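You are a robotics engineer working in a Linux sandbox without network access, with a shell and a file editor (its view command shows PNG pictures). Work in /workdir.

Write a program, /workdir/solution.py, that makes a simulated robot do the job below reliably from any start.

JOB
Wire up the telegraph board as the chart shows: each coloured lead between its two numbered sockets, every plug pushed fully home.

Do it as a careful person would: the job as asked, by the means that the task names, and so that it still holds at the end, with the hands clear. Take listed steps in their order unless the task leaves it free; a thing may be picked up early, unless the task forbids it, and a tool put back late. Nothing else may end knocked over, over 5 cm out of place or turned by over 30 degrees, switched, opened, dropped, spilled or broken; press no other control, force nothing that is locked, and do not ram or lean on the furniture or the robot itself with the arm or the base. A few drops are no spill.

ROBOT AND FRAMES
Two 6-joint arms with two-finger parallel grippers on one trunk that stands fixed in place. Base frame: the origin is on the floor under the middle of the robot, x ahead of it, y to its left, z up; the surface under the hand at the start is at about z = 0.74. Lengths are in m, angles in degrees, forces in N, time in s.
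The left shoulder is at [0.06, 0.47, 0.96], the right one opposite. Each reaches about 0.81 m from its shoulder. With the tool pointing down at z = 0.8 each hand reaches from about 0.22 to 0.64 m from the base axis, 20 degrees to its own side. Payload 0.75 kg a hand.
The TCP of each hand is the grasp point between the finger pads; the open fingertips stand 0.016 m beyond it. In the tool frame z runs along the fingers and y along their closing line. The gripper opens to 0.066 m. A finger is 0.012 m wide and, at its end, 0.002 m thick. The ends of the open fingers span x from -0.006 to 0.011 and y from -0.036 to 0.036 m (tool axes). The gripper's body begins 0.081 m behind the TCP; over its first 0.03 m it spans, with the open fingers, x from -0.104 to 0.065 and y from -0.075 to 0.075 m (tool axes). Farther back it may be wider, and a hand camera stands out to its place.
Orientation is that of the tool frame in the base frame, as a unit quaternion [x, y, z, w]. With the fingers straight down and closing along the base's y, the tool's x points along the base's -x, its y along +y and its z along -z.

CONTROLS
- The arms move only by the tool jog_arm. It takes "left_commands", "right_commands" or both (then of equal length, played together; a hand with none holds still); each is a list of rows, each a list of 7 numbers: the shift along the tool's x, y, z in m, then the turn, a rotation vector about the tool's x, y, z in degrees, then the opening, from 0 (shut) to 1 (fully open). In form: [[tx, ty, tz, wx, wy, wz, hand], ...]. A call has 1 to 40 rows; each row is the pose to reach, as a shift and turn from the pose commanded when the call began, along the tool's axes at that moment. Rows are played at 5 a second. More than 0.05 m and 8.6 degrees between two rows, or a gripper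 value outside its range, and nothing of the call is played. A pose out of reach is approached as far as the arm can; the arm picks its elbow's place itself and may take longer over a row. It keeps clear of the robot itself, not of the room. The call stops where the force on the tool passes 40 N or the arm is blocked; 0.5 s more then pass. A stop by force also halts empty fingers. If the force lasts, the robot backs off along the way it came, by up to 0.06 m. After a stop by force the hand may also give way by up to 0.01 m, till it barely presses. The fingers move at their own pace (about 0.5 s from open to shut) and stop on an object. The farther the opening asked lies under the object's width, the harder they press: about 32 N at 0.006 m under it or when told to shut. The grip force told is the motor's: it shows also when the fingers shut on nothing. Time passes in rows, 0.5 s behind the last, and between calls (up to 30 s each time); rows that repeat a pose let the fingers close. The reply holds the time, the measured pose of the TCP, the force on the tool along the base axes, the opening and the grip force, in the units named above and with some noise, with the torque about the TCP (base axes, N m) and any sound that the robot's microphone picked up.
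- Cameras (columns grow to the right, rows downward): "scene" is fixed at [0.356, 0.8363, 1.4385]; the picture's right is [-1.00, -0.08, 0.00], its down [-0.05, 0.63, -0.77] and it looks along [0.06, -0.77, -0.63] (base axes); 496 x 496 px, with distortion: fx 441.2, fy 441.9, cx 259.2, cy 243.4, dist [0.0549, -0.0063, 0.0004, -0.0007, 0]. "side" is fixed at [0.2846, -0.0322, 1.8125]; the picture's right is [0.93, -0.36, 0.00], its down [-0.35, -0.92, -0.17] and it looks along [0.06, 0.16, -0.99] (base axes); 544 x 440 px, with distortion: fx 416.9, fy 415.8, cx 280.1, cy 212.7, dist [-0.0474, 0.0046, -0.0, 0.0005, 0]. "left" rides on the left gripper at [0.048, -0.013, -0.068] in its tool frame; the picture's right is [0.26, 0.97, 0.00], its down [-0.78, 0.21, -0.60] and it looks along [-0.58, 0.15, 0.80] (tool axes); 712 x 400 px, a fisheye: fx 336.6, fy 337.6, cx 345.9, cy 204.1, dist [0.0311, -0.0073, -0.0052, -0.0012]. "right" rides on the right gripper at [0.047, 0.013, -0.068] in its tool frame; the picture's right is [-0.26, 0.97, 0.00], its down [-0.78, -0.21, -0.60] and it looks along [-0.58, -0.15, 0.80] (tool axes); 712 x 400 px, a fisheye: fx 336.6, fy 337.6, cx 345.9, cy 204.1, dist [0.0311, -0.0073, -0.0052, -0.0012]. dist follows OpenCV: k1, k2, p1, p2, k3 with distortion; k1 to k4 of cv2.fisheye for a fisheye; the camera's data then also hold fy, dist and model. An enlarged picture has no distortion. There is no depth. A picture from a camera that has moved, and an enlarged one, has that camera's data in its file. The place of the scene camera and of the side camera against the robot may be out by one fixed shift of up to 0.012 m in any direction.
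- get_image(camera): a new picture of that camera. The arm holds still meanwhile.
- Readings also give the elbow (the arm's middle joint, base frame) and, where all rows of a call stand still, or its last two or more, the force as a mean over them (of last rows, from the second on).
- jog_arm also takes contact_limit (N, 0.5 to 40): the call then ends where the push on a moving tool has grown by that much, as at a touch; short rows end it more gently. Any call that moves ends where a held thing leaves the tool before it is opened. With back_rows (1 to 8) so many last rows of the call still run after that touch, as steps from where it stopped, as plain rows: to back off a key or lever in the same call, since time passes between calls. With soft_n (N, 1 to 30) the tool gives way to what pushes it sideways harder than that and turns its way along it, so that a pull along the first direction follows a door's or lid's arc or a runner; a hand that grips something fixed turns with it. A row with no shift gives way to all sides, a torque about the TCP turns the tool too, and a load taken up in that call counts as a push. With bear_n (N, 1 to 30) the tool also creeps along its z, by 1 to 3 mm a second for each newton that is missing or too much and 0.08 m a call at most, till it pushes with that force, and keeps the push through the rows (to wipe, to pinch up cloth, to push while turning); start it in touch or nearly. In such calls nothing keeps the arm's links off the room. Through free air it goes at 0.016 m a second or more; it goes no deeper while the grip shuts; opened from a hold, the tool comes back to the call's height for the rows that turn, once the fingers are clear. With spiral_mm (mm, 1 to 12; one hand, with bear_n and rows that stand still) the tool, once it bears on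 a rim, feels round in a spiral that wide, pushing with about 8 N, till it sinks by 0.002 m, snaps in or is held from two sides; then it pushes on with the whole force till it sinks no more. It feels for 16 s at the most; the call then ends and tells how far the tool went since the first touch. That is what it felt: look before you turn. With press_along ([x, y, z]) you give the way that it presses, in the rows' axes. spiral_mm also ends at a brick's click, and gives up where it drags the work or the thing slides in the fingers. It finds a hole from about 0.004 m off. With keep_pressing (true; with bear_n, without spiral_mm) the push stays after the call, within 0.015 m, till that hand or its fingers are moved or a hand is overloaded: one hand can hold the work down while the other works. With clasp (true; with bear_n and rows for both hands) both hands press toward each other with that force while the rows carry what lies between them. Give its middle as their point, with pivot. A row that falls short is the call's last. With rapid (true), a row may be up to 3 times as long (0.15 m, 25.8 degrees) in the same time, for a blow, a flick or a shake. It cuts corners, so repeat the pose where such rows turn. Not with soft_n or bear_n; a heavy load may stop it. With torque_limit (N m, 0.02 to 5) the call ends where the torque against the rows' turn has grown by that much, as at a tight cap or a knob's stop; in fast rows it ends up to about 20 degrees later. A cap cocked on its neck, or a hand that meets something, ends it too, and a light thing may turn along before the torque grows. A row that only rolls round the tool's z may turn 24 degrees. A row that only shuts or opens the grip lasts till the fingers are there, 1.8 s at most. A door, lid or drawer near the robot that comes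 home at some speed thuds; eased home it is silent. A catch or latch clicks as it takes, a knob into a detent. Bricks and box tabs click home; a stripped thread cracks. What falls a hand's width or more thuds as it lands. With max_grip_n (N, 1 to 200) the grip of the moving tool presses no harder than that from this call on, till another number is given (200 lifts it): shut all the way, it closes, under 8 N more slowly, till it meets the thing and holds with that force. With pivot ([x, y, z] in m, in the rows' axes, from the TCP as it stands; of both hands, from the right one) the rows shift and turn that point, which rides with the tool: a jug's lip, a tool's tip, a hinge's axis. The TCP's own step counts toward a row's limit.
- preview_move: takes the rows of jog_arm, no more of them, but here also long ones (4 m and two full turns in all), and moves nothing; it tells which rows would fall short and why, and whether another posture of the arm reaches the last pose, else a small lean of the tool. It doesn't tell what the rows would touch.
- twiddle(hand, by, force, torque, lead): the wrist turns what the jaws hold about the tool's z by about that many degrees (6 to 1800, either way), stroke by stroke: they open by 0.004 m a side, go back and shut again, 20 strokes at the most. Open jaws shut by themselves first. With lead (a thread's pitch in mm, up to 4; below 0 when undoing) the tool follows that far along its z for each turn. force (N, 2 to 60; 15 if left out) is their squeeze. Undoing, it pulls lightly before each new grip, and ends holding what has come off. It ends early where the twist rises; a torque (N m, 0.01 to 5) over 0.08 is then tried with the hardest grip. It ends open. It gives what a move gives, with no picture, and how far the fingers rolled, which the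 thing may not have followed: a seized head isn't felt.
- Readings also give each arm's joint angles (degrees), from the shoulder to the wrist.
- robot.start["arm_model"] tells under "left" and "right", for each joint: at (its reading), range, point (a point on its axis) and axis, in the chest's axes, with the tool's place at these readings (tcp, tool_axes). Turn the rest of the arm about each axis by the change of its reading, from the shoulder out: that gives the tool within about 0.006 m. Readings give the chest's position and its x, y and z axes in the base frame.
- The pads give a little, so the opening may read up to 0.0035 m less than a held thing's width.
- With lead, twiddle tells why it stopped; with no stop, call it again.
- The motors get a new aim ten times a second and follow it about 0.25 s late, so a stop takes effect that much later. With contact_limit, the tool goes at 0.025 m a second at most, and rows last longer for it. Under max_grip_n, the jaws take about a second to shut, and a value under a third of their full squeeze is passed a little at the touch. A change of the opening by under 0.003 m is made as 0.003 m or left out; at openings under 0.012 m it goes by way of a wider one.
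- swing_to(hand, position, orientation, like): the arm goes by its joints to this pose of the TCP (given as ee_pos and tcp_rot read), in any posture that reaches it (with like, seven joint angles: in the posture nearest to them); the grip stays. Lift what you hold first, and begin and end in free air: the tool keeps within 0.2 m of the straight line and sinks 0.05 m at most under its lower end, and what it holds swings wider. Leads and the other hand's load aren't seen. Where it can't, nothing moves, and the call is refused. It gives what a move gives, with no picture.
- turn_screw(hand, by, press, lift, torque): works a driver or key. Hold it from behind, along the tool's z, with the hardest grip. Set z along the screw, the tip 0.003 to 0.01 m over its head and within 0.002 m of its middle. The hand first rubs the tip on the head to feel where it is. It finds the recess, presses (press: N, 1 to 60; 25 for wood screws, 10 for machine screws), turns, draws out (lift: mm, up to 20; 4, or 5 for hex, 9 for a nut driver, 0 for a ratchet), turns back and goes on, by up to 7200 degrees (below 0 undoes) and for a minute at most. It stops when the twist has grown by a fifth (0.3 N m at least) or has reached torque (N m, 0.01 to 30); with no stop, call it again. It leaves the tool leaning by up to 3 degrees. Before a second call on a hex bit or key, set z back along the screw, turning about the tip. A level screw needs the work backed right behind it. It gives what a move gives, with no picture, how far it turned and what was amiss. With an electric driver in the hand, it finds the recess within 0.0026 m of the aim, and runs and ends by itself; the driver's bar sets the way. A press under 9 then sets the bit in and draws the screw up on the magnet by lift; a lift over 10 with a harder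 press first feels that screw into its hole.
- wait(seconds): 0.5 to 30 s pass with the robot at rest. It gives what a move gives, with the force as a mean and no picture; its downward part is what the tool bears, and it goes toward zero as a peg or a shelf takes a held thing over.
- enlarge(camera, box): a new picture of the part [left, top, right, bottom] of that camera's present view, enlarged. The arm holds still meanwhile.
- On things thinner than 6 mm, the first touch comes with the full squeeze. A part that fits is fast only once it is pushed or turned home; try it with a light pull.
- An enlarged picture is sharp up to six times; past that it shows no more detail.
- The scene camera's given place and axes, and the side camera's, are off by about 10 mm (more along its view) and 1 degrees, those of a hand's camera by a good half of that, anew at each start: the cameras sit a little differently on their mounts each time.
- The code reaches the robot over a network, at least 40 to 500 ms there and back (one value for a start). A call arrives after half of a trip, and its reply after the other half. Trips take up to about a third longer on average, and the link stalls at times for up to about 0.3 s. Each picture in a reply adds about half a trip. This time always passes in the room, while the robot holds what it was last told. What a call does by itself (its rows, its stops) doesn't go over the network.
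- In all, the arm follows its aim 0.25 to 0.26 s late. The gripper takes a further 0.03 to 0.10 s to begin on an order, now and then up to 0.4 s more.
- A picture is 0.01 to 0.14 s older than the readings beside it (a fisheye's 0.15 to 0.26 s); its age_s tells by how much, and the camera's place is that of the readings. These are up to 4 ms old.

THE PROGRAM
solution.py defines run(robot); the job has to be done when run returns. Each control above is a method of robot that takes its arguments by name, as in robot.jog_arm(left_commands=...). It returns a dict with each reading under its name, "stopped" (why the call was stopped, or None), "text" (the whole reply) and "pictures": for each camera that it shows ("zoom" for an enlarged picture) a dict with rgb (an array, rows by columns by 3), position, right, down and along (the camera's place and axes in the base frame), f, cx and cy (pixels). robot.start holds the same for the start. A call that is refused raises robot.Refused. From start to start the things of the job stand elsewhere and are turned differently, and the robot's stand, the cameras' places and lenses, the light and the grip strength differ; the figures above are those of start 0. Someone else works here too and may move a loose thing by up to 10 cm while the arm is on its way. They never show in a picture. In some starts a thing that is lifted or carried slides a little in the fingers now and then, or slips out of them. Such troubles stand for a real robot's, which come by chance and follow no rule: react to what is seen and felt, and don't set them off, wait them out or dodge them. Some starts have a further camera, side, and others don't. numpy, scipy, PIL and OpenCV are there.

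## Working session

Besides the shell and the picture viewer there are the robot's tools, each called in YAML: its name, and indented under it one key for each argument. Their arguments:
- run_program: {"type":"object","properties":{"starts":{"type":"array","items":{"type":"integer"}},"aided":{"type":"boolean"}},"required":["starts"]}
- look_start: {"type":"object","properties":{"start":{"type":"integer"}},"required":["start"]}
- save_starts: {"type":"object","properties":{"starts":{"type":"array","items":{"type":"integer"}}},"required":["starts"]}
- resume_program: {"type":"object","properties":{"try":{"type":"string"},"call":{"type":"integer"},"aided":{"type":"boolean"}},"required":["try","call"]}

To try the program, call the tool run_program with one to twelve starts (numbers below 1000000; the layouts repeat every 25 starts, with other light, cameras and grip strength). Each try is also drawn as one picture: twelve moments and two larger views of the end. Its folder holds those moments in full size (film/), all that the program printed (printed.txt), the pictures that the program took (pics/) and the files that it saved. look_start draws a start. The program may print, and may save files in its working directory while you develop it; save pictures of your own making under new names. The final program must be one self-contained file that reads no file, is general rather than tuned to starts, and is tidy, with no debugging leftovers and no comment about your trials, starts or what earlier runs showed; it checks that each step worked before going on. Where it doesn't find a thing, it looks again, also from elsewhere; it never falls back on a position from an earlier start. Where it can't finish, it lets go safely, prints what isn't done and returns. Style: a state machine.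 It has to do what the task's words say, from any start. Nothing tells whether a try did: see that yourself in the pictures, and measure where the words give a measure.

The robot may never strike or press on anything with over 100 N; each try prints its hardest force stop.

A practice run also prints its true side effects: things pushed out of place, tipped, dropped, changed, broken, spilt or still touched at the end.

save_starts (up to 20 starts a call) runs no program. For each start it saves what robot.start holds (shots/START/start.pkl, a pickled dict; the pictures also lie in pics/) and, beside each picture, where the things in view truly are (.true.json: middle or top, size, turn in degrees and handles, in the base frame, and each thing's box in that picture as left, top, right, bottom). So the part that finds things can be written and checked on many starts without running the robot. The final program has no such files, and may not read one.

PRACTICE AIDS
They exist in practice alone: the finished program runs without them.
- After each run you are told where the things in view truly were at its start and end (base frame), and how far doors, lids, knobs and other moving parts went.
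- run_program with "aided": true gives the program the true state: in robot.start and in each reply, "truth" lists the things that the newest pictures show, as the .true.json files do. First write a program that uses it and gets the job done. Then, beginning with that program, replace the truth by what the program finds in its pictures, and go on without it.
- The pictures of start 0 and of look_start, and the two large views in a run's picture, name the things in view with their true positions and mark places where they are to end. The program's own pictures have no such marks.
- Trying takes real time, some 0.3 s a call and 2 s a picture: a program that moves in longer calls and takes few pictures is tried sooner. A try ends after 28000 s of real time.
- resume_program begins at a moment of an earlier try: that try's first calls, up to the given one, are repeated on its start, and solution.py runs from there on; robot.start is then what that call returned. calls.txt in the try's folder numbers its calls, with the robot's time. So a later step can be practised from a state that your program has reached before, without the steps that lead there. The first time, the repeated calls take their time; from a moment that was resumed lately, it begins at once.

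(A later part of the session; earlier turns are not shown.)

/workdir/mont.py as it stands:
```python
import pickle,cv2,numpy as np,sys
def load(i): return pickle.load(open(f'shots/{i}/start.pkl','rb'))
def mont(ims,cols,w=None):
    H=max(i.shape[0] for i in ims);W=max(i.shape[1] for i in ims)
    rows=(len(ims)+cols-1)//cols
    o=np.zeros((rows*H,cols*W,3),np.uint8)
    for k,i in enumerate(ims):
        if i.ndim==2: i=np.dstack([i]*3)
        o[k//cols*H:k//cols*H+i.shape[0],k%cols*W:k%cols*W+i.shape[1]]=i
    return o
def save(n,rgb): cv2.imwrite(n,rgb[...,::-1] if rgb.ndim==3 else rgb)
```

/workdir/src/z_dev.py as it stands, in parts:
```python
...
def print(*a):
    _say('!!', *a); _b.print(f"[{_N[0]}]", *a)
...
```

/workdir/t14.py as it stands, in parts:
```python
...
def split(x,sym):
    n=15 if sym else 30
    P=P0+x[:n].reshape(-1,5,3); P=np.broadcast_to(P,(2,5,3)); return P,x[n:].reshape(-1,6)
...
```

run_program:
  starts: [20000,21001,22003,23004,24005,25006,26007,27008,28012,29015,30016,31017]

```text
start 20000: the program ran to its end; ended at 1396 s after 841 calls; force stops 0; side effects: none; picture: runs/038_start20000/film.png
truly, at the start (base frame, m): red lead middle [0.334, 0.211, 0.743]; red plug middle [0.415, 0.289, 0.746], turned -61.0 degrees; red plug middle [0.443, 0.241, 0.747], turned -62.0 degrees; blue lead middle [0.285, -0.162, 0.742]; blue plug middle [0.397, -0.15, 0.746], turned -98.0 degrees; blue plug middle [0.39, -0.205, 0.746], turned -98.0 degrees; green lead middle [0.367, 0.169, 0.744]; green plug middle [0.479, 0.151, 0.746], turned -114.0 degrees; green plug middle [0.456, 0.1, 0.746], turned -113.0 degrees; yellow lead middle [0.24, 0.386, 0.734]; yellow plug middle [0.352, 0.402, 0.747], turned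 -97.0 degrees; yellow plug middle [0.345, 0.347, 0.747], turned -96.0 degrees; white lead middle [0.352, -0.05, 0.743]; white plug middle [0.463, -0.032, 0.746], turned -95.0 degrees; white plug middle [0.458, -0.088, 0.746], turned -95.0 degrees
truly, at the end (base frame, m): red lead middle [0.438, 0.218, 0.767]; red plug middle [0.532, 0.344, 0.776], turned 90.0 degrees; red plug middle [0.532, 0.126, 0.776], turned -90.0 degrees; blue lead middle [0.444, -0.144, 0.768]; blue plug middle [0.526, -0.077, 0.746], turned 136.0 degrees; blue plug middle [0.532, -0.144, 0.776], turned -90.0 degrees; green lead middle [0.452, -0.16, 0.768]; green plug middle [0.532, -0.196, 0.776], turned 90.0 degrees; green plug middle [0.532, -0.061, 0.776], turned -90.0 degrees; yellow lead middle [0.433, 0.101, 0.755]; yellow plug middle [0.532, 0.209, 0.776], turned -90.0 degrees; yellow plug middle [0.532, -0.009, 0.776], turned -90.0 degrees; white lead middle [0.425, 0.333, 0.756]; white plug middle [0.532, 0.396, 0.776], turned -90.0 degrees; white plug middle [0.532, 0.261, 0.776], turned -90.0 degrees
find_plug: no blue plug was found within reach
find_plug: no blue plug was found within reach
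find_plug: no blue plug was found within reach
find_plug: no blue plug was found within reach
pick_up: the plug is not under the hand
find_plug: no blue plug was found within reach
find_plug: no blue plug was found within reach
Not done: the blue plug is not home in socket 6.

start 21001: the program ran to its end; ended at 873 s after 522 calls; force stops 0; side effects: none; picture: runs/038_start21001/film.png
truly, at the start (base frame, m): red lead middle [0.328, 0.242, 0.743]; red plug middle [0.432, 0.286, 0.746], turned -82.0 degrees; red plug middle [0.44, 0.23, 0.746], turned -82.0 degrees; blue lead middle [0.388, -0.189, 0.743]; blue plug middle [0.498, -0.159, 0.746], turned -89.0 degrees; blue plug middle [0.499, -0.215, 0.746], turned -89.0 degrees; green lead middle [0.337, 0.103, 0.743]; green plug middle [0.45, 0.096, 0.746], turned -108.0 degrees; green plug middle [0.433, 0.042, 0.746], turned -108.0 degrees; yellow lead middle [0.391, 0.336, 0.743]; yellow plug middle [0.5, 0.36, 0.746], turned -88.0 degrees; yellow plug middle [0.502, 0.304, 0.746], turned -88.0 degrees; white lead middle [0.367, -0.011, 0.743]; white plug middle [0.48, -0.013, 0.746], turned -105.0 degrees; white plug middle [0.465, -0.067, 0.746], turned -105.0 degrees
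truly, at the end (base frame, m): red lead middle [0.432, 0.234, 0.758]; red plug middle [0.532, 0.344, 0.776], turned -90.0 degrees; red plug middle [0.532, 0.126, 0.776], turned -90.0 degrees; blue lead middle [0.432, -0.042, 0.756]; blue plug middle [0.532, 0.074, 0.776], turned -90.0 degrees; blue plug middle [0.532, -0.144, 0.776], turned -90.0 degrees; green lead middle [0.443, -0.095, 0.764]; green plug middle [0.532, -0.196, 0.776], turned -90.0 degrees; green plug middle [0.532, -0.061, 0.776], turned 90.0 degrees; yellow lead middle [0.433, 0.104, 0.755]; yellow plug middle [0.532, 0.209, 0.776], turned -90.0 degrees; yellow plug middle [0.532, -0.009, 0.776], turned -90.0 degrees; white lead middle [0.425, 0.33, 0.756]; white plug middle [0.532, 0.396, 0.776], turned -90.0 degrees; white plug middle [0.532, 0.261, 0.776], turned -90.0 degrees

start 22003: the program ran to its end; ended at 738 s after 557 calls; force stops 0; side effects: none; picture: runs/038_start22003/film.png
truly, at the start (base frame, m): red lead middle [0.323, 0.156, 0.743]; red plug middle [0.396, 0.244, 0.746], turned -54.0 degrees; red plug middle [0.428, 0.198, 0.746], turned -54.0 degrees; blue lead middle [0.368, -0.205, 0.743]; blue plug middle [0.481, -0.219, 0.746], turned -111.0 degrees; blue plug middle [0.461, -0.271, 0.746], turned -111.0 degrees; green lead middle [0.324, 0.048, 0.744]; green plug middle [0.422, 0.102, 0.747], turned -72.0 degrees; green plug middle [0.437, 0.053, 0.746], turned -75.0 degrees; yellow lead middle [0.366, 0.299, 0.743]; yellow plug middle [0.476, 0.303, 0.746], turned -95.0 degrees; yellow plug middle [0.471, 0.247, 0.746], turned -95.0 degrees; white lead middle [0.293, -0.019, 0.744]; white plug middle [0.406, -0.002, 0.747],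 turned -94.0 degrees; white plug middle [0.399, -0.057, 0.746], turned -97.0 degrees
truly, at the end (base frame, m): red lead middle [0.432, 0.24, 0.758]; red plug middle [0.532, 0.344, 0.776], turned -90.0 degrees; red plug middle [0.532, 0.126, 0.776], turned -90.0 degrees; blue lead middle [0.432, -0.04, 0.757]; blue plug middle [0.532, 0.074, 0.776], turned -90.0 degrees; blue plug middle [0.532, -0.144, 0.776], turned -90.0 degrees; green lead middle [0.425, -0.126, 0.755]; green plug middle [0.532, -0.061, 0.776], turned -90.0 degrees; green plug middle [0.532, -0.196, 0.776], turned -90.0 degrees; yellow lead middle [0.433, 0.106, 0.756]; yellow plug middle [0.532, 0.209, 0.776], turned -90.0 degrees; yellow plug middle [0.532, -0.009, 0.776], turned -90.0 degrees; white lead middle [0.424, 0.329, 0.756]; white plug middle [0.532, 0.396, 0.776], turned -90.0 degrees; white plug middle [0.532, 0.261, 0.776], turned -90.0 degrees

start 23004: the program ran to its end; ended at 632 s after 504 calls; force stops 0; side effects: none; picture: runs/038_start23004/film.png
truly, at the start (base frame, m): red lead middle [0.365, 0.317, 0.744]; red plug middle [0.478, 0.325, 0.746], turned -100.0 degrees; red plug middle [0.468, 0.27, 0.746], turned -101.0 degrees; blue lead middle [0.274, -0.079, 0.743]; blue plug middle [0.387, -0.081, 0.747], turned -105.0 degrees; blue plug middle [0.373, -0.135, 0.746], turned -105.0 degrees; green lead middle [0.33, 0.097, 0.743]; green plug middle [0.432, 0.146, 0.746], turned -78.0 degrees; green plug middle [0.443, 0.091, 0.746], turned -78.0 degrees; yellow lead middle [0.336, 0.384, 0.743]; yellow plug middle [0.424, 0.455, 0.746], turned -65.0 degrees; yellow plug middle [0.448, 0.405, 0.747], turned -66.0 degrees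; white lead middle [0.322, -0.017, 0.743]; white plug middle [0.417, 0.045, 0.746], turned -71.0 degrees; white plug middle [0.435, -0.008, 0.746], turned -71.0 degrees
truly, at the end (base frame, m): red lead middle [0.432, 0.285, 0.757]; red plug middle [0.532, 0.394, 0.776], turned -90.0 degrees; red plug middle [0.532, 0.176, 0.776], turned -90.0 degrees; blue lead middle [0.432, 0.013, 0.756]; blue plug middle [0.532, 0.124, 0.776], turned -90.0 degrees; blue plug middle [0.532, -0.094, 0.776], turned -90.0 degrees; green lead middle [0.425, -0.079, 0.755]; green plug middle [0.532, -0.011, 0.776], turned -90.0 degrees; green plug middle [0.532, -0.146, 0.776], turned -90.0 degrees; yellow lead middle [0.435, 0.137, 0.753]; yellow plug middle [0.532, 0.259, 0.776], turned -89.0 degrees; yellow plug middle [0.532, 0.041, 0.776], turned -90.0 degrees; white lead middle [0.425, 0.378, 0.756]; white plug middle [0.532, 0.446, 0.776], turned -90.0 degrees; white plug middle [0.532, 0.311, 0.776], turned -90.0 degrees

start 24005: the program ran to its end; ended at 687 s after 522 calls; force stops 0; side effects: none; picture: runs/038_start24005/film.png
truly, at the start (base frame, m): red lead middle [0.334, 0.288, 0.743]; red plug middle [0.446, 0.281, 0.747], turned -110.0 degrees; red plug middle [0.429, 0.226, 0.746], turned -108.0 degrees; blue lead middle [0.371, -0.225, 0.743]; blue plug middle [0.468, -0.166, 0.746], turned -73.0 degrees; blue plug middle [0.484, -0.22, 0.746], turned -73.0 degrees; green lead middle [0.364, 0.172, 0.744]; green plug middle [0.479, 0.188, 0.746], turned -96.0 degrees; green plug middle [0.468, 0.13, 0.747], turned -96.0 degrees; yellow lead middle [0.36, 0.368, 0.744]; yellow plug middle [0.46, 0.423, 0.746], turned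 -76.0 degrees; yellow plug middle [0.473, 0.369, 0.746], turned -76.0 degrees; white lead middle [0.38, 0.083, 0.743]; white plug middle [0.491, 0.061, 0.746], turned -116.0 degrees; white plug middle [0.467, 0.01, 0.746], turned -116.0 degrees
truly, at the end (base frame, m): red lead middle [0.432, 0.232, 0.757]; red plug middle [0.532, 0.344, 0.776], turned -90.0 degrees; red plug middle [0.532, 0.126, 0.776], turned -90.0 degrees; blue lead middle [0.432, -0.041, 0.756]; blue plug middle [0.532, 0.074, 0.776], turned -89.0 degrees; blue plug middle [0.532, -0.144, 0.776], turned -90.0 degrees; green lead middle [0.425, -0.129, 0.755]; green plug middle [0.532, -0.061, 0.776], turned -90.0 degrees; green plug middle [0.532, -0.196, 0.776], turned -90.0 degrees; yellow lead middle [0.433, 0.098, 0.755]; yellow plug middle [0.532, 0.209, 0.776], turned -90.0 degrees; yellow plug middle [0.532, -0.009, 0.776], turned -90.0 degrees; white lead middle [0.424, 0.326, 0.756]; white plug middle [0.532, 0.396, 0.776], turned -90.0 degrees; white plug middle [0.532, 0.261, 0.776], turned -90.0 degrees

start 25006: the program ran to its end; ended at 647 s after 486 calls; force stops 0; side effects: none; picture: runs/038_start25006/film.png
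truly, at the start (base frame, m): red lead middle [0.368, 0.352, 0.743]; red plug middle [0.481, 0.345, 0.746], turned -108.0 degrees; red plug middle [0.464, 0.292, 0.746], turned -108.0 degrees; blue lead middle [0.359, -0.152, 0.743]; blue plug middle [0.471, -0.171, 0.746], turned -114.0 degrees; blue plug middle [0.448, -0.222, 0.746], turned -114.0 degrees; green lead middle [0.345, 0.2, 0.743]; green plug middle [0.456, 0.226, 0.746], turned -91.0 degrees; green plug middle [0.455, 0.17, 0.746], turned -91.0 degrees; yellow lead middle [0.35, 0.481, 0.743]; yellow plug middle [0.463, 0.492, 0.746], turned -99.0 degrees; yellow plug middle [0.455, 0.436, 0.746], turned -99.0 degrees; white lead middle [0.369, 0.008, 0.743]; white plug middle [0.481, 0.025, 0.746], turned -96.0 degrees; white plug middle [0.475, -0.031, 0.746], turned -96.0 degrees
truly, at the end (base frame, m): red lead middle [0.432, 0.287, 0.758]; red plug middle [0.532, 0.394, 0.776], turned -90.0 degrees; red plug middle [0.532, 0.176, 0.776], turned -90.0 degrees; blue lead middle [0.432, 0.013, 0.756]; blue plug middle [0.532, 0.124, 0.776], turned -90.0 degrees; blue plug middle [0.532, -0.094, 0.776], turned -90.0 degrees; green lead middle [0.425, -0.079, 0.755]; green plug middle [0.532, -0.011, 0.776], turned -90.0 degrees; green plug middle [0.532, -0.146, 0.776], turned -90.0 degrees; yellow lead middle [0.433, 0.152, 0.756]; yellow plug middle [0.532, 0.259, 0.776], turned -90.0 degrees; yellow plug middle [0.532, 0.041, 0.776], turned -90.0 degrees; white lead middle [0.425, 0.378, 0.756]; white plug middle [0.532, 0.446, 0.776], turned -90.0 degrees; white plug middle [0.532, 0.311, 0.776], turned -90.0 degrees

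start 26007: the program ran to its end; ended at 765 s after 465 calls; force stops 0; side effects: none; picture: runs/038_start26007/film.png
truly, at the start (base frame, m): red lead middle [0.309, 0.276, 0.743]; red plug middle [0.423, 0.28, 0.746], turned -102.0 degrees; red plug middle [0.411, 0.225, 0.746], turned -102.0 degrees; blue lead middle [0.308, -0.173, 0.743]; blue plug middle [0.408, -0.118, 0.746], turned -75.0 degrees; blue plug middle [0.422, -0.173, 0.746], turned -75.0 degrees; green lead middle [0.31, 0.145, 0.743]; green plug middle [0.422, 0.131, 0.746], turned -112.0 degrees; green plug middle [0.402, 0.079, 0.746], turned -112.0 degrees; yellow lead middle [0.299, 0.441, 0.743]; yellow plug middle [0.413, 0.438, 0.746], turned -106.0 degrees; yellow plug middle [0.397, 0.384, 0.746], turned -106.0 degrees; white lead middle [0.241, 0.015, 0.742]; white plug middle [0.339, 0.073, 0.746], turned -73.0 degrees; white plug middle [0.355, 0.019, 0.746], turned -73.0 degrees
truly, at the end (base frame, m): red lead middle [0.382, 0.282, 0.758]; red plug middle [0.482, 0.394, 0.776], turned -88.0 degrees; red plug middle [0.482, 0.176, 0.776], turned -90.0 degrees; blue lead middle [0.382, 0.013, 0.756]; blue plug middle [0.482, 0.124, 0.776], turned -90.0 degrees; blue plug middle [0.481, -0.094, 0.776], turned -90.0 degrees; green lead middle [0.374, -0.08, 0.756]; green plug middle [0.482, -0.011, 0.776], turned -90.0 degrees; green plug middle [0.482, -0.146, 0.776], turned -90.0 degrees; yellow lead middle [0.383, 0.151, 0.755]; yellow plug middle [0.482, 0.259, 0.776], turned -90.0 degrees; yellow plug middle [0.482, 0.041, 0.776], turned -90.0 degrees; white lead middle [0.373, 0.376, 0.758]; white plug middle [0.482, 0.446, 0.776], turned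 -90.0 degrees; white plug middle [0.482, 0.311, 0.776], turned -90.0 degrees

start 27008: the program ran to its end; ended at 756 s after 488 calls; force stops 0; side effects: none; picture: runs/038_start27008/film.png
truly, at the start (base frame, m): red lead middle [0.299, 0.2, 0.743]; red plug middle [0.413, 0.25, 0.746], turned -78.0 degrees; red plug middle [0.404, 0.173, 0.747], turned -88.0 degrees; blue lead middle [0.313, -0.262, 0.743]; blue plug middle [0.4, -0.189, 0.746], turned -64.0 degrees; blue plug middle [0.425, -0.24, 0.746], turned -64.0 degrees; green lead middle [0.334, 0.091, 0.743]; green plug middle [0.442, 0.144, 0.746], turned -84.0 degrees; green plug middle [0.443, 0.0, 0.747], turned -115.0 degrees; yellow lead middle [0.309, 0.368, 0.743]; yellow plug middle [0.417, 0.403, 0.746], turned -86.0 degrees; yellow plug middle [0.421, 0.347, 0.746], turned -86.0 degrees; white lead middle [0.382, 0.041, 0.743]; white plug middle [0.495, 0.031, 0.746], turned -110.0 degrees; white plug middle [0.476, -0.023, 0.746], turned -109.0 degrees
truly, at the end (base frame, m): red lead middle [0.432, 0.229, 0.763]; red plug middle [0.532, 0.344, 0.776], turned -89.0 degrees; red plug middle [0.532, 0.126, 0.776], turned -90.0 degrees; blue lead middle [0.432, -0.037, 0.757]; blue plug middle [0.532, 0.074, 0.776], turned -90.0 degrees; blue plug middle [0.532, -0.144, 0.776], turned -90.0 degrees; green lead middle [0.425, -0.122, 0.756]; green plug middle [0.532, -0.061, 0.776], turned -90.0 degrees; green plug middle [0.532, -0.196, 0.776], turned -90.0 degrees; yellow lead middle [0.434, 0.088, 0.761]; yellow plug middle [0.532, -0.009, 0.776], turned 90.0 degrees; yellow plug middle [0.532, 0.209, 0.776], turned -90.0 degrees; white lead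 middle [0.424, 0.329, 0.756]; white plug middle [0.532, 0.396, 0.776], turned -90.0 degrees; white plug middle [0.532, 0.261, 0.776], turned -90.0 degrees

start 28012: the program ran to its end; ended at 681 s after 527 calls; force stops 1, the hardest at 41 N; side effects: none; picture: runs/038_start28012/film.png
truly, at the start (base frame, m): red lead middle [0.328, 0.278, 0.743]; red plug middle [0.441, 0.268, 0.746], turned -109.0 degrees; red plug middle [0.422, 0.216, 0.746], turned -109.0 degrees; blue lead middle [0.358, -0.178, 0.743]; blue plug middle [0.471, -0.174, 0.746], turned -102.0 degrees; blue plug middle [0.459, -0.229, 0.746], turned -102.0 degrees; green lead middle [0.374, 0.054, 0.743]; green plug middle [0.484, 0.084, 0.746], turned -89.0 degrees; green plug middle [0.485, 0.028, 0.746], turned -89.0 degrees; yellow lead middle [0.33, 0.396, 0.743]; yellow plug middle [0.441, 0.418, 0.746], turned -93.0 degrees; yellow plug middle [0.438, 0.362, 0.746], turned -93.0 degrees; white lead middle [0.324, -0.023, 0.744]; white plug middle [0.437, -0.03, 0.747], turned -109.0 degrees; white plug middle [0.421, -0.085, 0.746], turned -109.0 degrees
truly, at the end (base frame, m): red lead middle [0.432, 0.234, 0.758]; red plug middle [0.531, 0.344, 0.776], turned -90.0 degrees; red plug middle [0.532, 0.126, 0.776], turned -90.0 degrees; blue lead middle [0.432, -0.036, 0.757]; blue plug middle [0.532, 0.074, 0.776], turned -90.0 degrees; blue plug middle [0.532, -0.144, 0.776], turned -90.0 degrees; green lead middle [0.425, -0.126, 0.755]; green plug middle [0.531, -0.061, 0.776], turned -90.0 degrees; green plug middle [0.532, -0.196, 0.776], turned -90.0 degrees; yellow lead middle [0.433, 0.098, 0.758]; yellow plug middle [0.532, -0.009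, 0.776], turned 90.0 degrees; yellow plug middle [0.532, 0.209, 0.776], turned 90.0 degrees; white lead middle [0.425, 0.33, 0.756]; white plug middle [0.532, 0.396, 0.776], turned -90.0 degrees; white plug middle [0.532, 0.261, 0.776], turned -90.0 degrees
lay_down: the left arm was stopped: stopped in row 1 (left hand): the force on the tool passed its limit at 41 N (the readings are from after the stop); the commanded pose is now the measured one

start 29015: the program ran to its end; ended at 746 s after 540 calls; force stops 0; side effects: none; picture: runs/038_start29015/film.png
truly, at the start (base frame, m): red lead middle [0.318, 0.323, 0.744]; red plug middle [0.431, 0.316, 0.747], turned -109.0 degrees; red plug middle [0.414, 0.262, 0.746], turned -108.0 degrees; blue lead middle [0.26, -0.14, 0.739]; blue plug middle [0.37, -0.115, 0.746], turned -91.0 degrees; blue plug middle [0.369, -0.171, 0.746], turned -91.0 degrees; green lead middle [0.323, 0.141, 0.743]; green plug middle [0.425, 0.191, 0.746], turned -78.0 degrees; green plug middle [0.436, 0.136, 0.746], turned -78.0 degrees; yellow lead middle [0.37, 0.388, 0.743]; yellow plug middle [0.473, 0.436, 0.746], turned -79.0 degrees; yellow plug middle [0.484, 0.381, 0.746], turned -79.0 degrees; white lead middle [0.378, -0.077, 0.743]; white plug middle [0.471, -0.012, 0.746], turned -69.0 degrees; white plug middle [0.49, -0.065, 0.746], turned -69.0 degrees
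truly, at the end (base frame, m): red lead middle [0.432, 0.283, 0.758]; red plug middle [0.532, 0.394, 0.776], turned -90.0 degrees; red plug middle [0.532, 0.176, 0.776], turned -90.0 degrees; blue lead middle [0.432, 0.018, 0.755]; blue plug middle [0.532, 0.124, 0.776], turned -90.0 degrees; blue plug middle [0.532, -0.094, 0.776], turned -90.0 degrees; green lead middle [0.425, -0.078, 0.755]; green plug middle [0.532, -0.011, 0.776], turned -90.0 degrees; green plug middle [0.532, -0.146, 0.776], turned -90.0 degrees; yellow lead middle [0.434, 0.147, 0.755]; yellow plug middle [0.532, 0.259, 0.776], turned -90.0 degrees; yellow plug middle [0.532, 0.041, 0.776], turned -90.0 degrees; white lead middle [0.424, 0.375, 0.756]; white plug middle [0.532, 0.446, 0.776], turned -90.0 degrees; white plug middle [0.532, 0.311, 0.776], turned -90.0 degrees

start 30016: the program ran to its end; ended at 673 s after 519 calls; force stops 0; side effects: none; picture: runs/038_start30016/film.png
truly, at the start (base frame, m): red lead middle [0.383, 0.187, 0.743]; red plug middle [0.481, 0.243, 0.746], turned -74.0 degrees; red plug middle [0.496, 0.189, 0.746], turned -74.0 degrees; blue lead middle [0.395, -0.299, 0.743]; blue plug middle [0.482, -0.227, 0.746], turned -65.0 degrees; blue plug middle [0.506, -0.278, 0.746], turned -65.0 degrees; green lead middle [0.333, 0.03, 0.743]; green plug middle [0.43, 0.088, 0.746], turned -73.0 degrees; green plug middle [0.447, 0.035, 0.746], turned -73.0 degrees; yellow lead middle [0.315, 0.359, 0.743]; yellow plug middle [0.426, 0.38, 0.746], turned -93.0 degrees; yellow plug middle [0.423, 0.324, 0.746], turned -93.0 degrees; white lead middle [0.365, -0.13, 0.743]; white plug middle [0.449, -0.055, 0.746], turned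 -63.0 degrees; white plug middle [0.475, -0.105, 0.746], turned -63.0 degrees
truly, at the end (base frame, m): red lead middle [0.432, 0.237, 0.757]; red plug middle [0.532, 0.344, 0.776], turned -90.0 degrees; red plug middle [0.532, 0.126, 0.776], turned -90.0 degrees; blue lead middle [0.432, -0.038, 0.756]; blue plug middle [0.532, 0.074, 0.776], turned -90.0 degrees; blue plug middle [0.532, -0.144, 0.776], turned -90.0 degrees; green lead middle [0.425, -0.13, 0.755]; green plug middle [0.532, -0.061, 0.776], turned -90.0 degrees; green plug middle [0.532, -0.196, 0.776], turned -90.0 degrees; yellow lead middle [0.434, 0.1, 0.755]; yellow plug middle [0.532, 0.209, 0.776], turned -90.0 degrees; yellow plug middle [0.532, -0.009, 0.776], turned -90.0 degrees; white lead middle [0.425, 0.331, 0.755]; white plug middle [0.532, 0.396, 0.776], turned -90.0 degrees; white plug middle [0.532, 0.261, 0.776], turned -90.0 degrees

start 31017: the program ran to its end; ended at 944 s after 565 calls; force stops 0; side effects: none; picture: runs/038_start31017/film.png
truly, at the start (base frame, m): red lead middle [0.313, 0.255, 0.744]; red plug middle [0.426, 0.259, 0.746], turned -102.0 degrees; red plug middle [0.414, 0.204, 0.747], turned -102.0 degrees; blue lead middle [0.37, -0.162, 0.743]; blue plug middle [0.474, -0.207, 0.746], turned -128.0 degrees; blue plug middle [0.44, -0.251, 0.746], turned -128.0 degrees; green lead middle [0.366, 0.206, 0.743]; green plug middle [0.479, 0.196, 0.746], turned -109.0 degrees; green plug middle [0.461, 0.143, 0.746], turned -109.0 degrees; yellow lead middle [0.285, 0.388, 0.742]; yellow plug middle [0.394, 0.42, 0.746], turned -88.0 degrees; yellow plug middle [0.396, 0.364, 0.746], turned -88.0 degrees; white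 lead middle [0.379, 0.072, 0.743]; white plug middle [0.489, 0.045, 0.746], turned -118.0 degrees; white plug middle [0.463, -0.005, 0.746], turned -118.0 degrees
truly, at the end (base frame, m): red lead middle [0.432, 0.233, 0.756]; red plug middle [0.531, 0.344, 0.776], turned -90.0 degrees; red plug middle [0.532, 0.126, 0.776], turned -90.0 degrees; blue lead middle [0.432, -0.036, 0.757]; blue plug middle [0.532, 0.074, 0.776], turned -90.0 degrees; blue plug middle [0.532, -0.144, 0.776], turned -90.0 degrees; green lead middle [0.425, -0.124, 0.756]; green plug middle [0.532, -0.061, 0.776], turned -90.0 degrees; green plug middle [0.532, -0.196, 0.776], turned -90.0 degrees; yellow lead middle [0.433, 0.102, 0.755]; yellow plug middle [0.532, 0.209, 0.776], turned -90.0 degrees; yellow plug middle [0.532, -0.009, 0.776], turned -90.0 degrees; white lead middle [0.424, 0.33, 0.756]; white plug middle [0.531, 0.396, 0.776], turned -90.0 degrees; white plug middle [0.532, 0.261, 0.776], turned -90.0 degrees
```

View /workdir/runs/038_start20000/film.png

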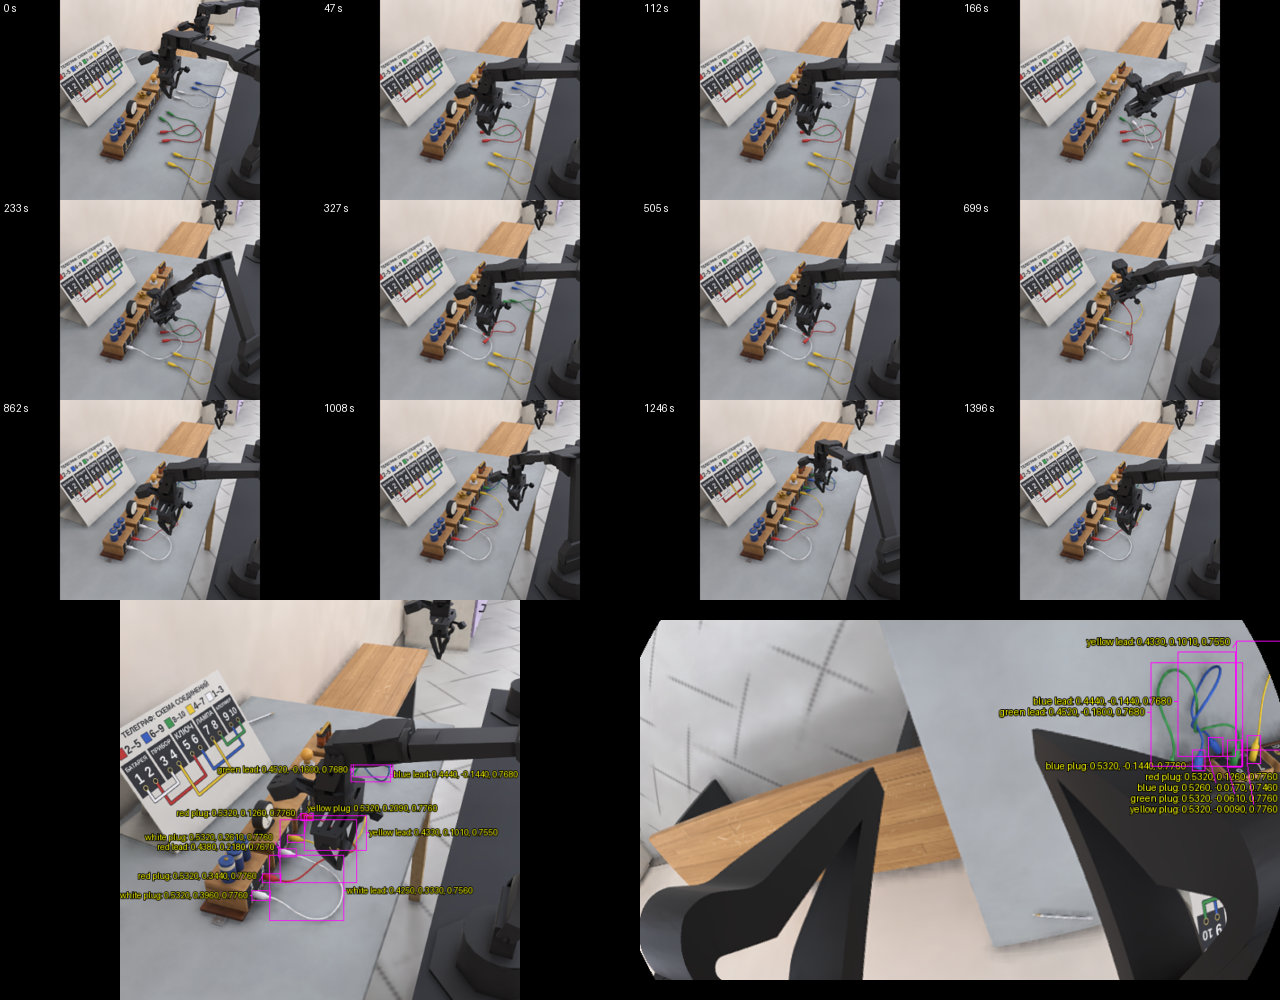

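```bash
cd /workdir; ls runs/038_start20000/pics | grep png | tr '\n' ' '; echo; grep -v jog_arm runs/038_start20000/calls.txt | awk '{printf "%s:%s:%s ", $1,$2,substr($4,1,1)}'; echo; cat dbg.py
```

```text
000_left.png 000_right.png 000_scene.png 000_side.png 004_left.png 006_left.png 009_left.png 011_left.png 014_left.png 016_left.png 019_left.png 021_left.png 024_left.png 026_left.png 030_right.png 033_right.png 035_right.png 038_right.png 040_right.png 043_right.png 045_right.png 048_right.png 051_right.png 053_right.png 056_right.png 058_right.png 061_right.png 063_right.png 067_left.png 070_left.png 072_left.png 075_left.png 077_left.png 080_left.png 082_zoom.png 091_zoom.png 101_zoom.png 121_zoom.png 123_left.png 126_zoom.png 144_left.png 146_zoom.png 157_zoom.png 161_zoom.png 182_zoom.png 184_left.png 187_left.png 189_left.png 191_zoom.png 199_zoom.png 216_left.png 220_right.png 222_zoom.png 231_zoom.png 241_zoom.png 260_zoom.png 262_right.png 264_zoom.png 272_zoom.png 276_zoom.png 298_zoom.png 300_right.png 302_right.png 304_zoom.png 313_zoom.png 322_zoom.png 342_zoom.png 344_right.png 346_right.png 350_left.png 353_right.png 355_right.png 358_left.png 360_left.png 364_right.png 366_right.png 369_left.png 372_right.png 374_right.png 376_right.png 381_left.png 383_left.png 385_zoom.png 393_zoom.png 402_zoom.png 422_zoom.png 425_left.png 427_zoom.png 436_zoom.png 439_zoom.png 459_zoom.png 461_left.png 463_left.png 465_zoom.png 473_zoom.png 482_zoom.png 501_zoom.png 503_left.png 505_zoom.png 507_zoom.png 526_left.png 529_zoom.png 536_zoom.png 539_zoom.png 557_zoom.png 561_right.png 563_right.png 565_right.png 567_right.png 570_left.png 573_right.png 575_right.png 577_right.png 579_right.png 582_left.png 586_right.png 589_left.png 592_right.png 595_left.png 599_zoom.png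 623_zoom.png 625_zoom.png 645_zoom.png 647_right.png 650_right.png 652_right.png 655_left.png 657_left.png 660_right.png 662_right.png 665_left.png 667_left.png 670_right.png 672_right.png 676_left.png 679_right.png 682_right.png 684_right.png 686_right.png 688_right.png 691_left.png 694_right.png 696_right.png 698_right.png 701_left.png 705_right.png 708_left.png 711_right.png 714_left.png 718_zoom.png 742_zoom.png 744_zoom.png 755_zoom.png 759_zoom.png 776_zoom.png 778_right.png 780_right.png 782_right.png 786_left.png 788_left.png 791_right.png 793_right.png 796_left.png 798_left.png 801_right.png 803_right.png 805_zoom.png 808_right.png 810_right.png 812_right.png 814_right.png 818_left.png 821_right.png 823_right.png 825_right.png 828_left.png 831_right.png 834_left.png 837_right.png 840_left.png 844_right.png 846_right.png 848_right.png 850_right.png 854_left.png 857_right.png 859_right.png 861_right.png 863_right.png 866_left.png 869_right.png 872_left.png 875_right.png 878_left.png 881_zoom.png 883_zoom.png 885_zoom.png 887_zoom.png 889_zoom.png 891_zoom.png 895_zoom.png 897_zoom.png 899_zoom.png 
3:6.0:g 5:9.0:g 7:12.3:g 9:16.4:g 11:20.3:g 13:24.7:g 15:29.0:g 17:33.5:g 19:39.1:g 21:42.6:g 24:51.1:g 26:54.5:g 28:58.4:g 30:62.9:g 32:67.2:g 34:71.8:g 36:76.3:g 38:80.6:g 40:86.9:g 42:91.2:g 44:97.6:g 46:101.4:g 48:104.5:g 50:107.6:g 53:115.4:g 55:119.3:g 57:122.7:g 59:126.1:g 61:131.2:g 63:134.8:g 65:139.2:e 73:149.6:e 81:171.2:e 99:190.3:e 101:193.8:g 103:199.2:e 119:223.2:g 121:227.4:e 131:240.6:e 134:245.4:e 154:266.2:e 156:268.9:g 158:273.3:g 160:278.1:g 162:281.5:e 169:290.8:e 185:322.6:g 188:329.8:g 190:333.2:e 199:343.8:e 207:365.3:e 225:385.5:e 227:388.7:g 229:392.9:e 237:402.5:e 240:407.9:e 261:430.0:e 263:432.9:g 265:437.0:g 267:441.4:e 276:452.0:e 284:473.9:e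 303:494.6:e 305:498.6:g 307:501.4:g 310:509.2:g 313:516.5:g 315:519.7:g 318:527.1:g 320:530.5:g 323:537.3:g 325:540.6:g 328:547.1:g 331:553.6:g 333:556.9:g 335:559.1:g 339:565.1:g 341:569.2:g 343:573.7:e 351:583.5:e 359:607.6:e 379:628.7:e 381:632.1:g 383:636.0:e 392:646.8:e 395:652.0:e 414:673.3:e 416:676.8:g 418:679.6:g 420:684.2:e 428:693.8:e 436:717.8:e 454:737.1:e 456:740.7:g 458:744.6:e 460:747.6:e 479:772.6:g 481:776.6:e 488:785.9:e 491:791.3:e 509:810.5:e 512:817.8:g 514:821.4:g 516:825.3:g 518:828.6:g 521:835.7:g 524:841.8:g 526:844.9:g 528:848.3:g 530:851.7:g 533:858.6:g 536:864.7:g 539:871.7:g 542:877.6:g 545:883.0:g 549:890.9:e 572:929.3:e 574:931.5:e 594:953.5:e 596:956.5:g 598:959.8:g 600:963.2:g 603:970.8:g 605:973.2:g 608:980.4:g 610:983.4:g 613:990.6:g 615:993.2:g 618:999.6:g 620:1002.5:g 623:1007.9:g 626:1013.4:g 629:1018.4:g 631:1021.9:g 633:1025.8:g 635:1029.0:g 638:1036.0:g 641:1042.1:g 643:1045.1:g 645:1048.3:g 648:1055.7:g 651:1061.6:g 654:1069.0:g 657:1075.1:g 660:1080.5:g 664:1088.3:e 687:1125.9:e 689:1128.2:e 700:1138.7:e 704:1143.9:e 721:1163.6:e 723:1166.7:g 725:1169.2:g 727:1173.0:g 730:1182.7:g 732:1185.1:g 735:1192.5:g 737:1195.6:g 740:1202.7:g 742:1205.1:g 745:1211.6:g 747:1216.7:g 749:1221.7:e 752:1228.9:g 754:1232.8:g 756:1236.2:g 758:1239.4:g 761:1246.3:g 764:1252.3:g 766:1255.3:g 768:1258.3:g 771:1265.8:g 774:1271.7:g 777:1278.3:g 780:1284.2:g 783:1289.6:g 787:1299.6:g 789:1303.0:g 791:1306.4:g 793:1309.6:g 796:1316.5:g 799:1322.7:g 801:1325.7:g 803:1329.0:g 805:1332.3:g 808:1338.7:g 811:1344.6:g 814:1351.4:g 817:1357.8:g 820:1363.1:g 823:1368.4:e 825:1370.5:e 827:1372.7:e 829:1374.8:e 831:1377.0:e 833:1379.7:e 836:1387.9:e 838:1390.4:e 840:1392.7:e 
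import sys,time,glob,pickle,os
exec(''.join(open(f).read() for f in sorted(glob.glob('/workdir/src/[a-w]_*.py'))))
from mont import *
np.set_printoptions(precision=1,suppress=True,linewidth=220)
class Fake: pass
def flip(a): return np.ascontiguousarray(a[::-1,::-1]).astype(np.uint8)
class Run:
    def __init__(s,name):
        s.dir=sorted(glob.glob(f'/workdir/runs/{name}*'))[0]; s.d=pickle.load(open(s.dir+'/log.pkl','rb'))
        r=Fake(); r.start=s.d['start']; s.job=Job(r); s.log={l[0]:l for l in s.d['log']}
        files=[f for f in sorted(glob.glob(s.dir+'/pics/*.png'),key=lambda f:int(os.path.basename(f).split('_')[0])) if not os.path.basename(f).startswith('000')]
        s.files=dict(zip(sorted(s.d['pics']),files[-len(s.d['pics']):])); s.notes=s.d['notes']
    def at(s,n):
        k=max(k for k in s.d['snap'] if k<n); name,d=s.d['snap'][k]; j=s.job
        j.board.adopt(d['values']); j.link.readings.update(s.log[n][3]); j.wiring=d['wiring']; j.colour=d['colour']; j.seated=d['seated']
        j.table.clutter=cv2.resize(d['clutter'], j.table.SIZE[::-1]).astype(np.float32)/255
        for a,(g,l,o) in zip(j.arms,d['arms']): a.grey=g; a.read_joints()
        j.arm=d['arm'] and j.arms[HANDS.index(d['arm'])]
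        return d
    def view(s,n):
        s.at(n); p=dict(s.d['pics'][n]); p['rgb']=cv2.imread(s.files[n])[...,::-1].copy()
        return View(s.job.arms[HANDS.index(p['cam'])],p)
    def draw(s,n,scale=1.0):
        v=s.view(n); im=v.rgb.astype(np.uint8).copy()
        for note in s.notes.get(n,[]):
            if note[0]=='push': continue
            kind,colour,g,r,ag=note
            for P,c in ((g,(255,0,255)),(r,(0,255,255))):
                if not P or (kind=='lying' and P is g): continue
                P=Pose(*P)
                if kind=='ring':
                    a=np.linspace(0,6.283,40); px=v.project(P.outward(RING_RADIUS*np.stack([0*a,np.cos(a),np.sin(a)],1))); px=np.vstack([px,v.project(P.p)])
                else: px=np.vstack([outline(v,P)[1][::2],v.project(P.outward(PIN_TIP))])
                for q in px: cv2.circle(im,tuple(int(round(x)) for x in q),2 if v.lens.k is None else 0,c,-1)
        im=flip(im)
        if scale!=1: im=cv2.resize(im,None,fx=scale,fy=scale,interpolation=cv2.INTER_AREA)
        cv2.putText(im,f'{n} {s.log[n][5]}',(5,20),0,0.6,(255,0,255),2); return im
if __name__=='__main__':
    R=Run(sys.argv[1]); ns=[]
    for a in sys.argv[4:]:
        if a.isdigit(): ns.append(int(a))
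        elif '-' in a: lo,hi=map(int,a.split('-')); ns+=[n for n in R.files if lo<=n<=hi]
        else: ns+=[n for n in R.files if R.log[n][5]==a]
    save('/workdir/v/s.png',mont([R.draw(n,float(sys.argv[3])) for n in ns],int(sys.argv[2])))
```

```bash
cd /workdir && cat mont.py && cat > raw.py <<'E'
import sys,glob,cv2,numpy as np
from mont import *
cols,scale=int(sys.argv[1]),float(sys.argv[2]); ims=[]
for a in sys.argv[3:]:
    run,ns=a.split(':')
    for n in ns.split(','):
        f=glob.glob(f'/workdir/runs/{run}/pics/{int(n):03d}_*.png')[0]
        im=np.ascontiguousarray(cv2.imread(f)[::-1,::-1,::-1])
        s=scale*400/im.shape[0]; im=cv2.resize(im,None,fx=s,fy=s,interpolation=cv2.INTER_AREA)
        cv2.putText(im,f.split('/')[-1][:-4],(5,20),0,0.6,(255,0,255),2); ims.append(im)
save('/workdir/v/s.png',mont(ims,cols))
E
python3 raw.py 3 0.85 038_start20000:262,300,302,344,346,353,647,650,652,778,780,782,801,803,805
```

```text
import pickle,cv2,numpy as np,sys
def load(i): return pickle.load(open(f'shots/{i}/start.pkl','rb'))
def mont(ims,cols,w=None):
    H=max(i.shape[0] for i in ims);W=max(i.shape[1] for i in ims)
    rows=(len(ims)+cols-1)//cols
    o=np.zeros((rows*H,cols*W,3),np.uint8)
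    for k,i in enumerate(ims):
        if i.ndim==2: i=np.dstack([i]*3)
        o[k//cols*H:k//cols*H+i.shape[0],k%cols*W:k%cols*W+i.shape[1]]=i
    return o
def save(n,rgb): cv2.imwrite(n,rgb[...,::-1] if rgb.ndim==3 else rgb)
```

View /workdir/v/s.png

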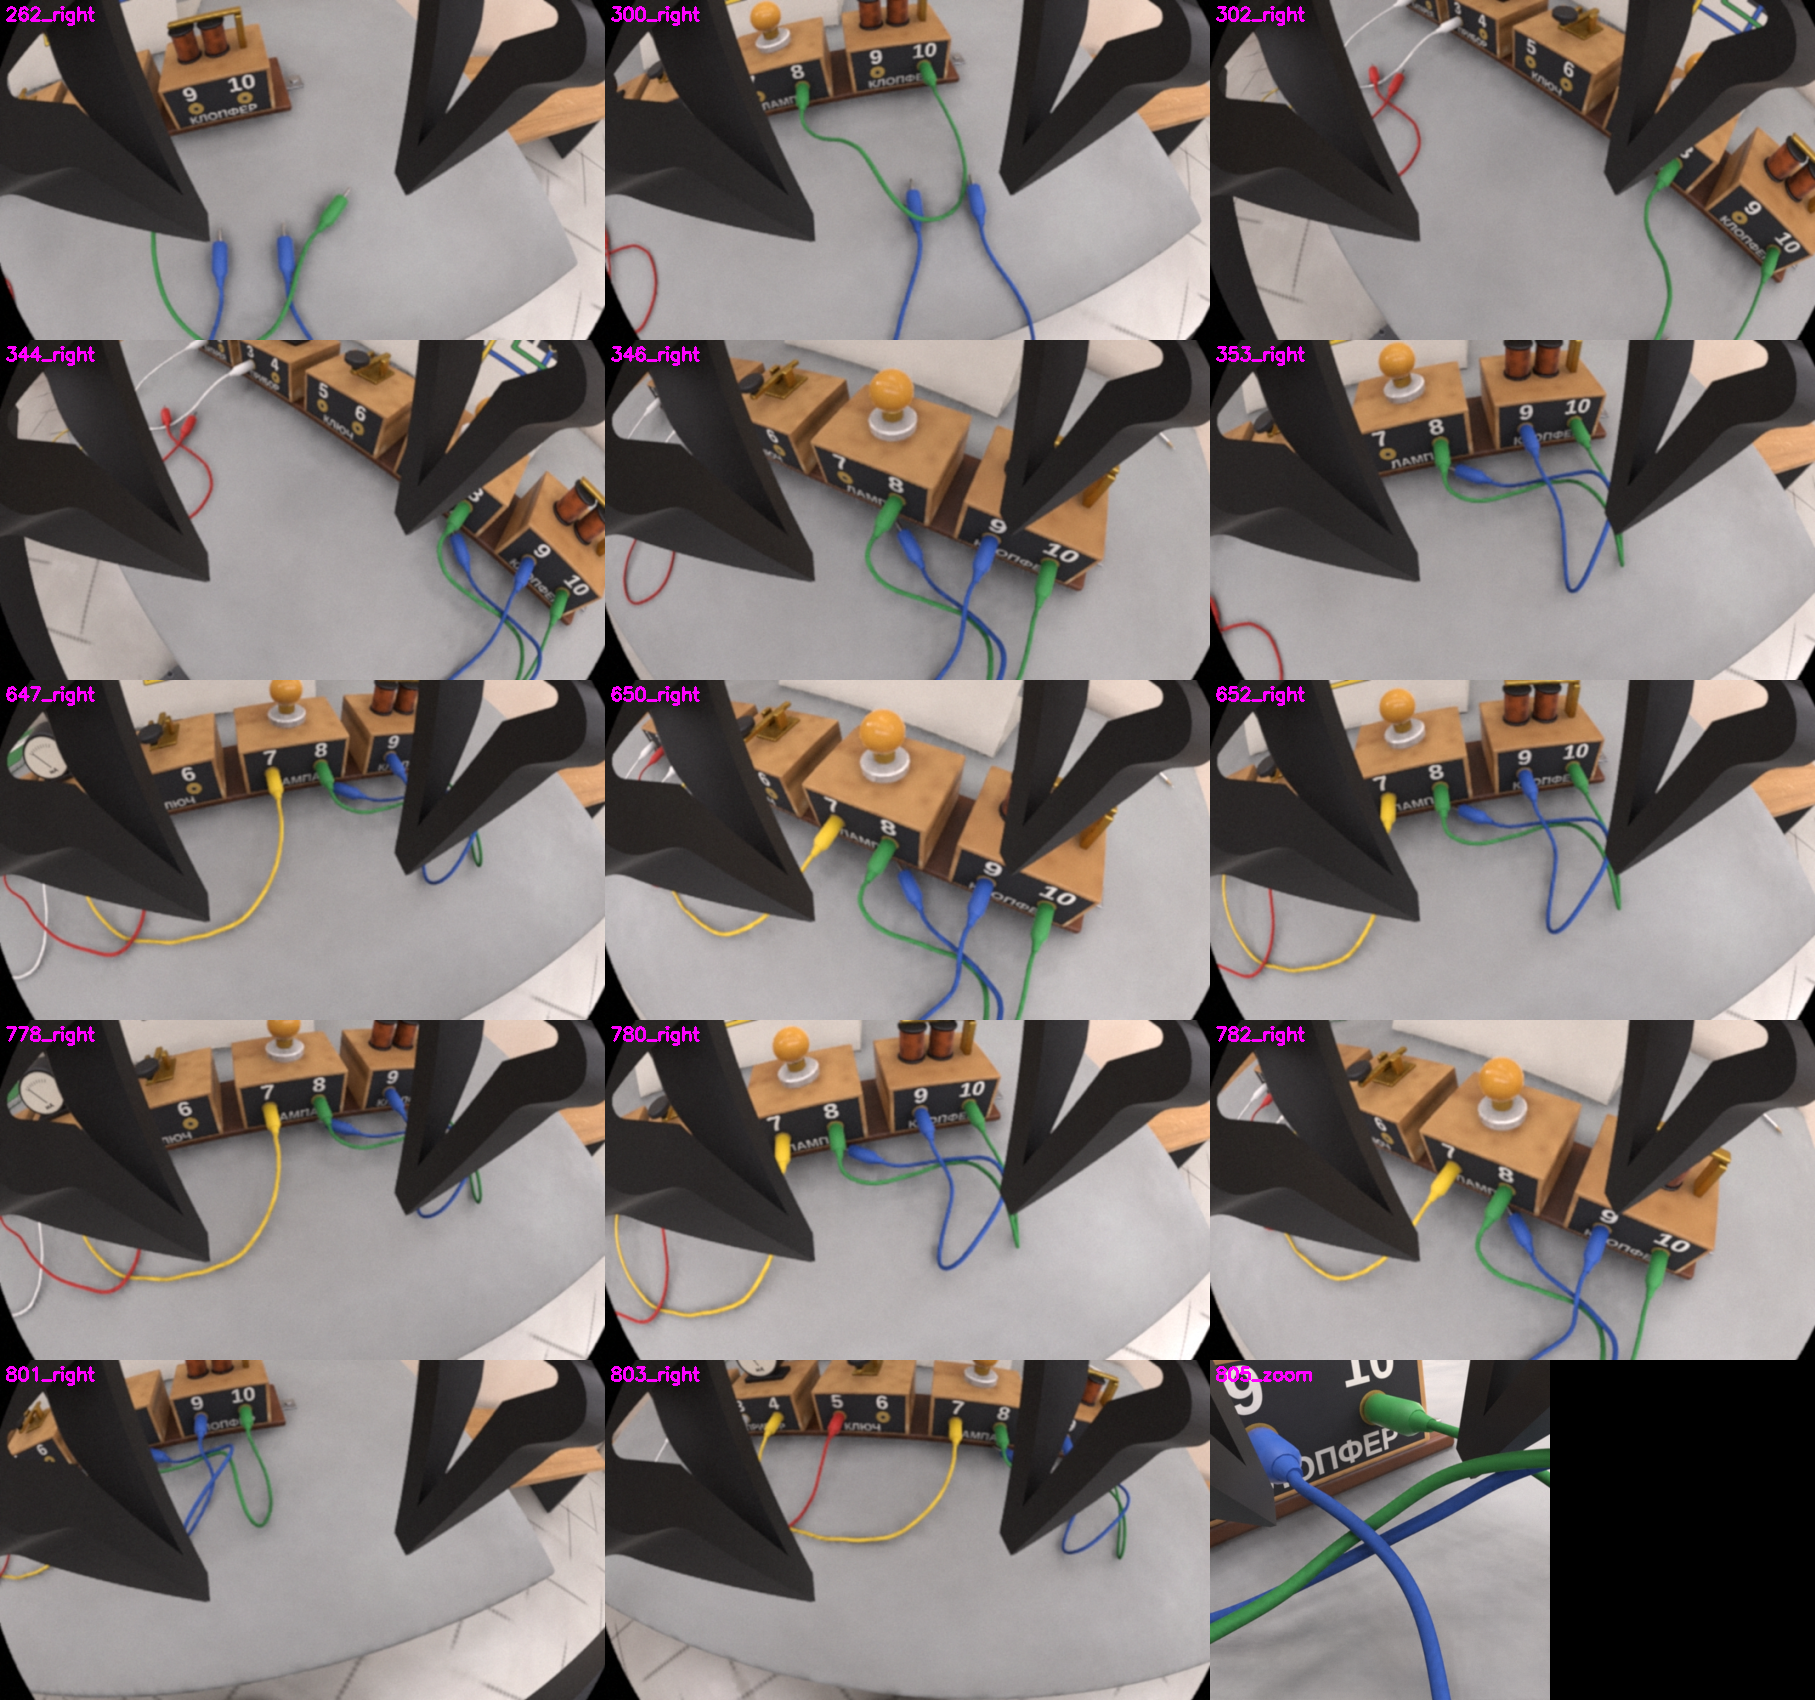

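```bash
cd /workdir && sed -n '274,285p;560,573p' runs/038_start20000/calls.txt | tr '\n' ';' && cat > solution.py <<'E'
def run(robot):
    print(robot.start["right_ee_pos"], robot.start["right_ft_force"])
    robot.get_image(camera="scene")
    robot.enlarge(camera="scene", box=[170, 20, 400, 250])
    robot.get_image(camera="side")
E
```

```text
274 449.7 s jog_arm;275 451.7 s jog_arm;276 452.0 s enlarge;277 455.1 s jog_arm;278 457.1 s jog_arm;279 459.2 s jog_arm;280 463.4 s jog_arm;281 469.1 s jog_arm;282 471.5 s jog_arm;283 473.7 s jog_arm;284 473.9 s enlarge;285 475.2 s jog_arm;560 903.7 s jog_arm;561 904.7 s jog_arm;562 905.8 s jog_arm;563 906.8 s jog_arm;564 908.6 s jog_arm;565 911.1 s jog_arm;566 913.3 s jog_arm;567 915.3 s jog_arm;568 919.1 s jog_arm;569 924.5 s jog_arm;570 927.0 s jog_arm;571 929.0 s jog_arm;572 929.3 s enlarge;573 931.3 s jog_arm;
```

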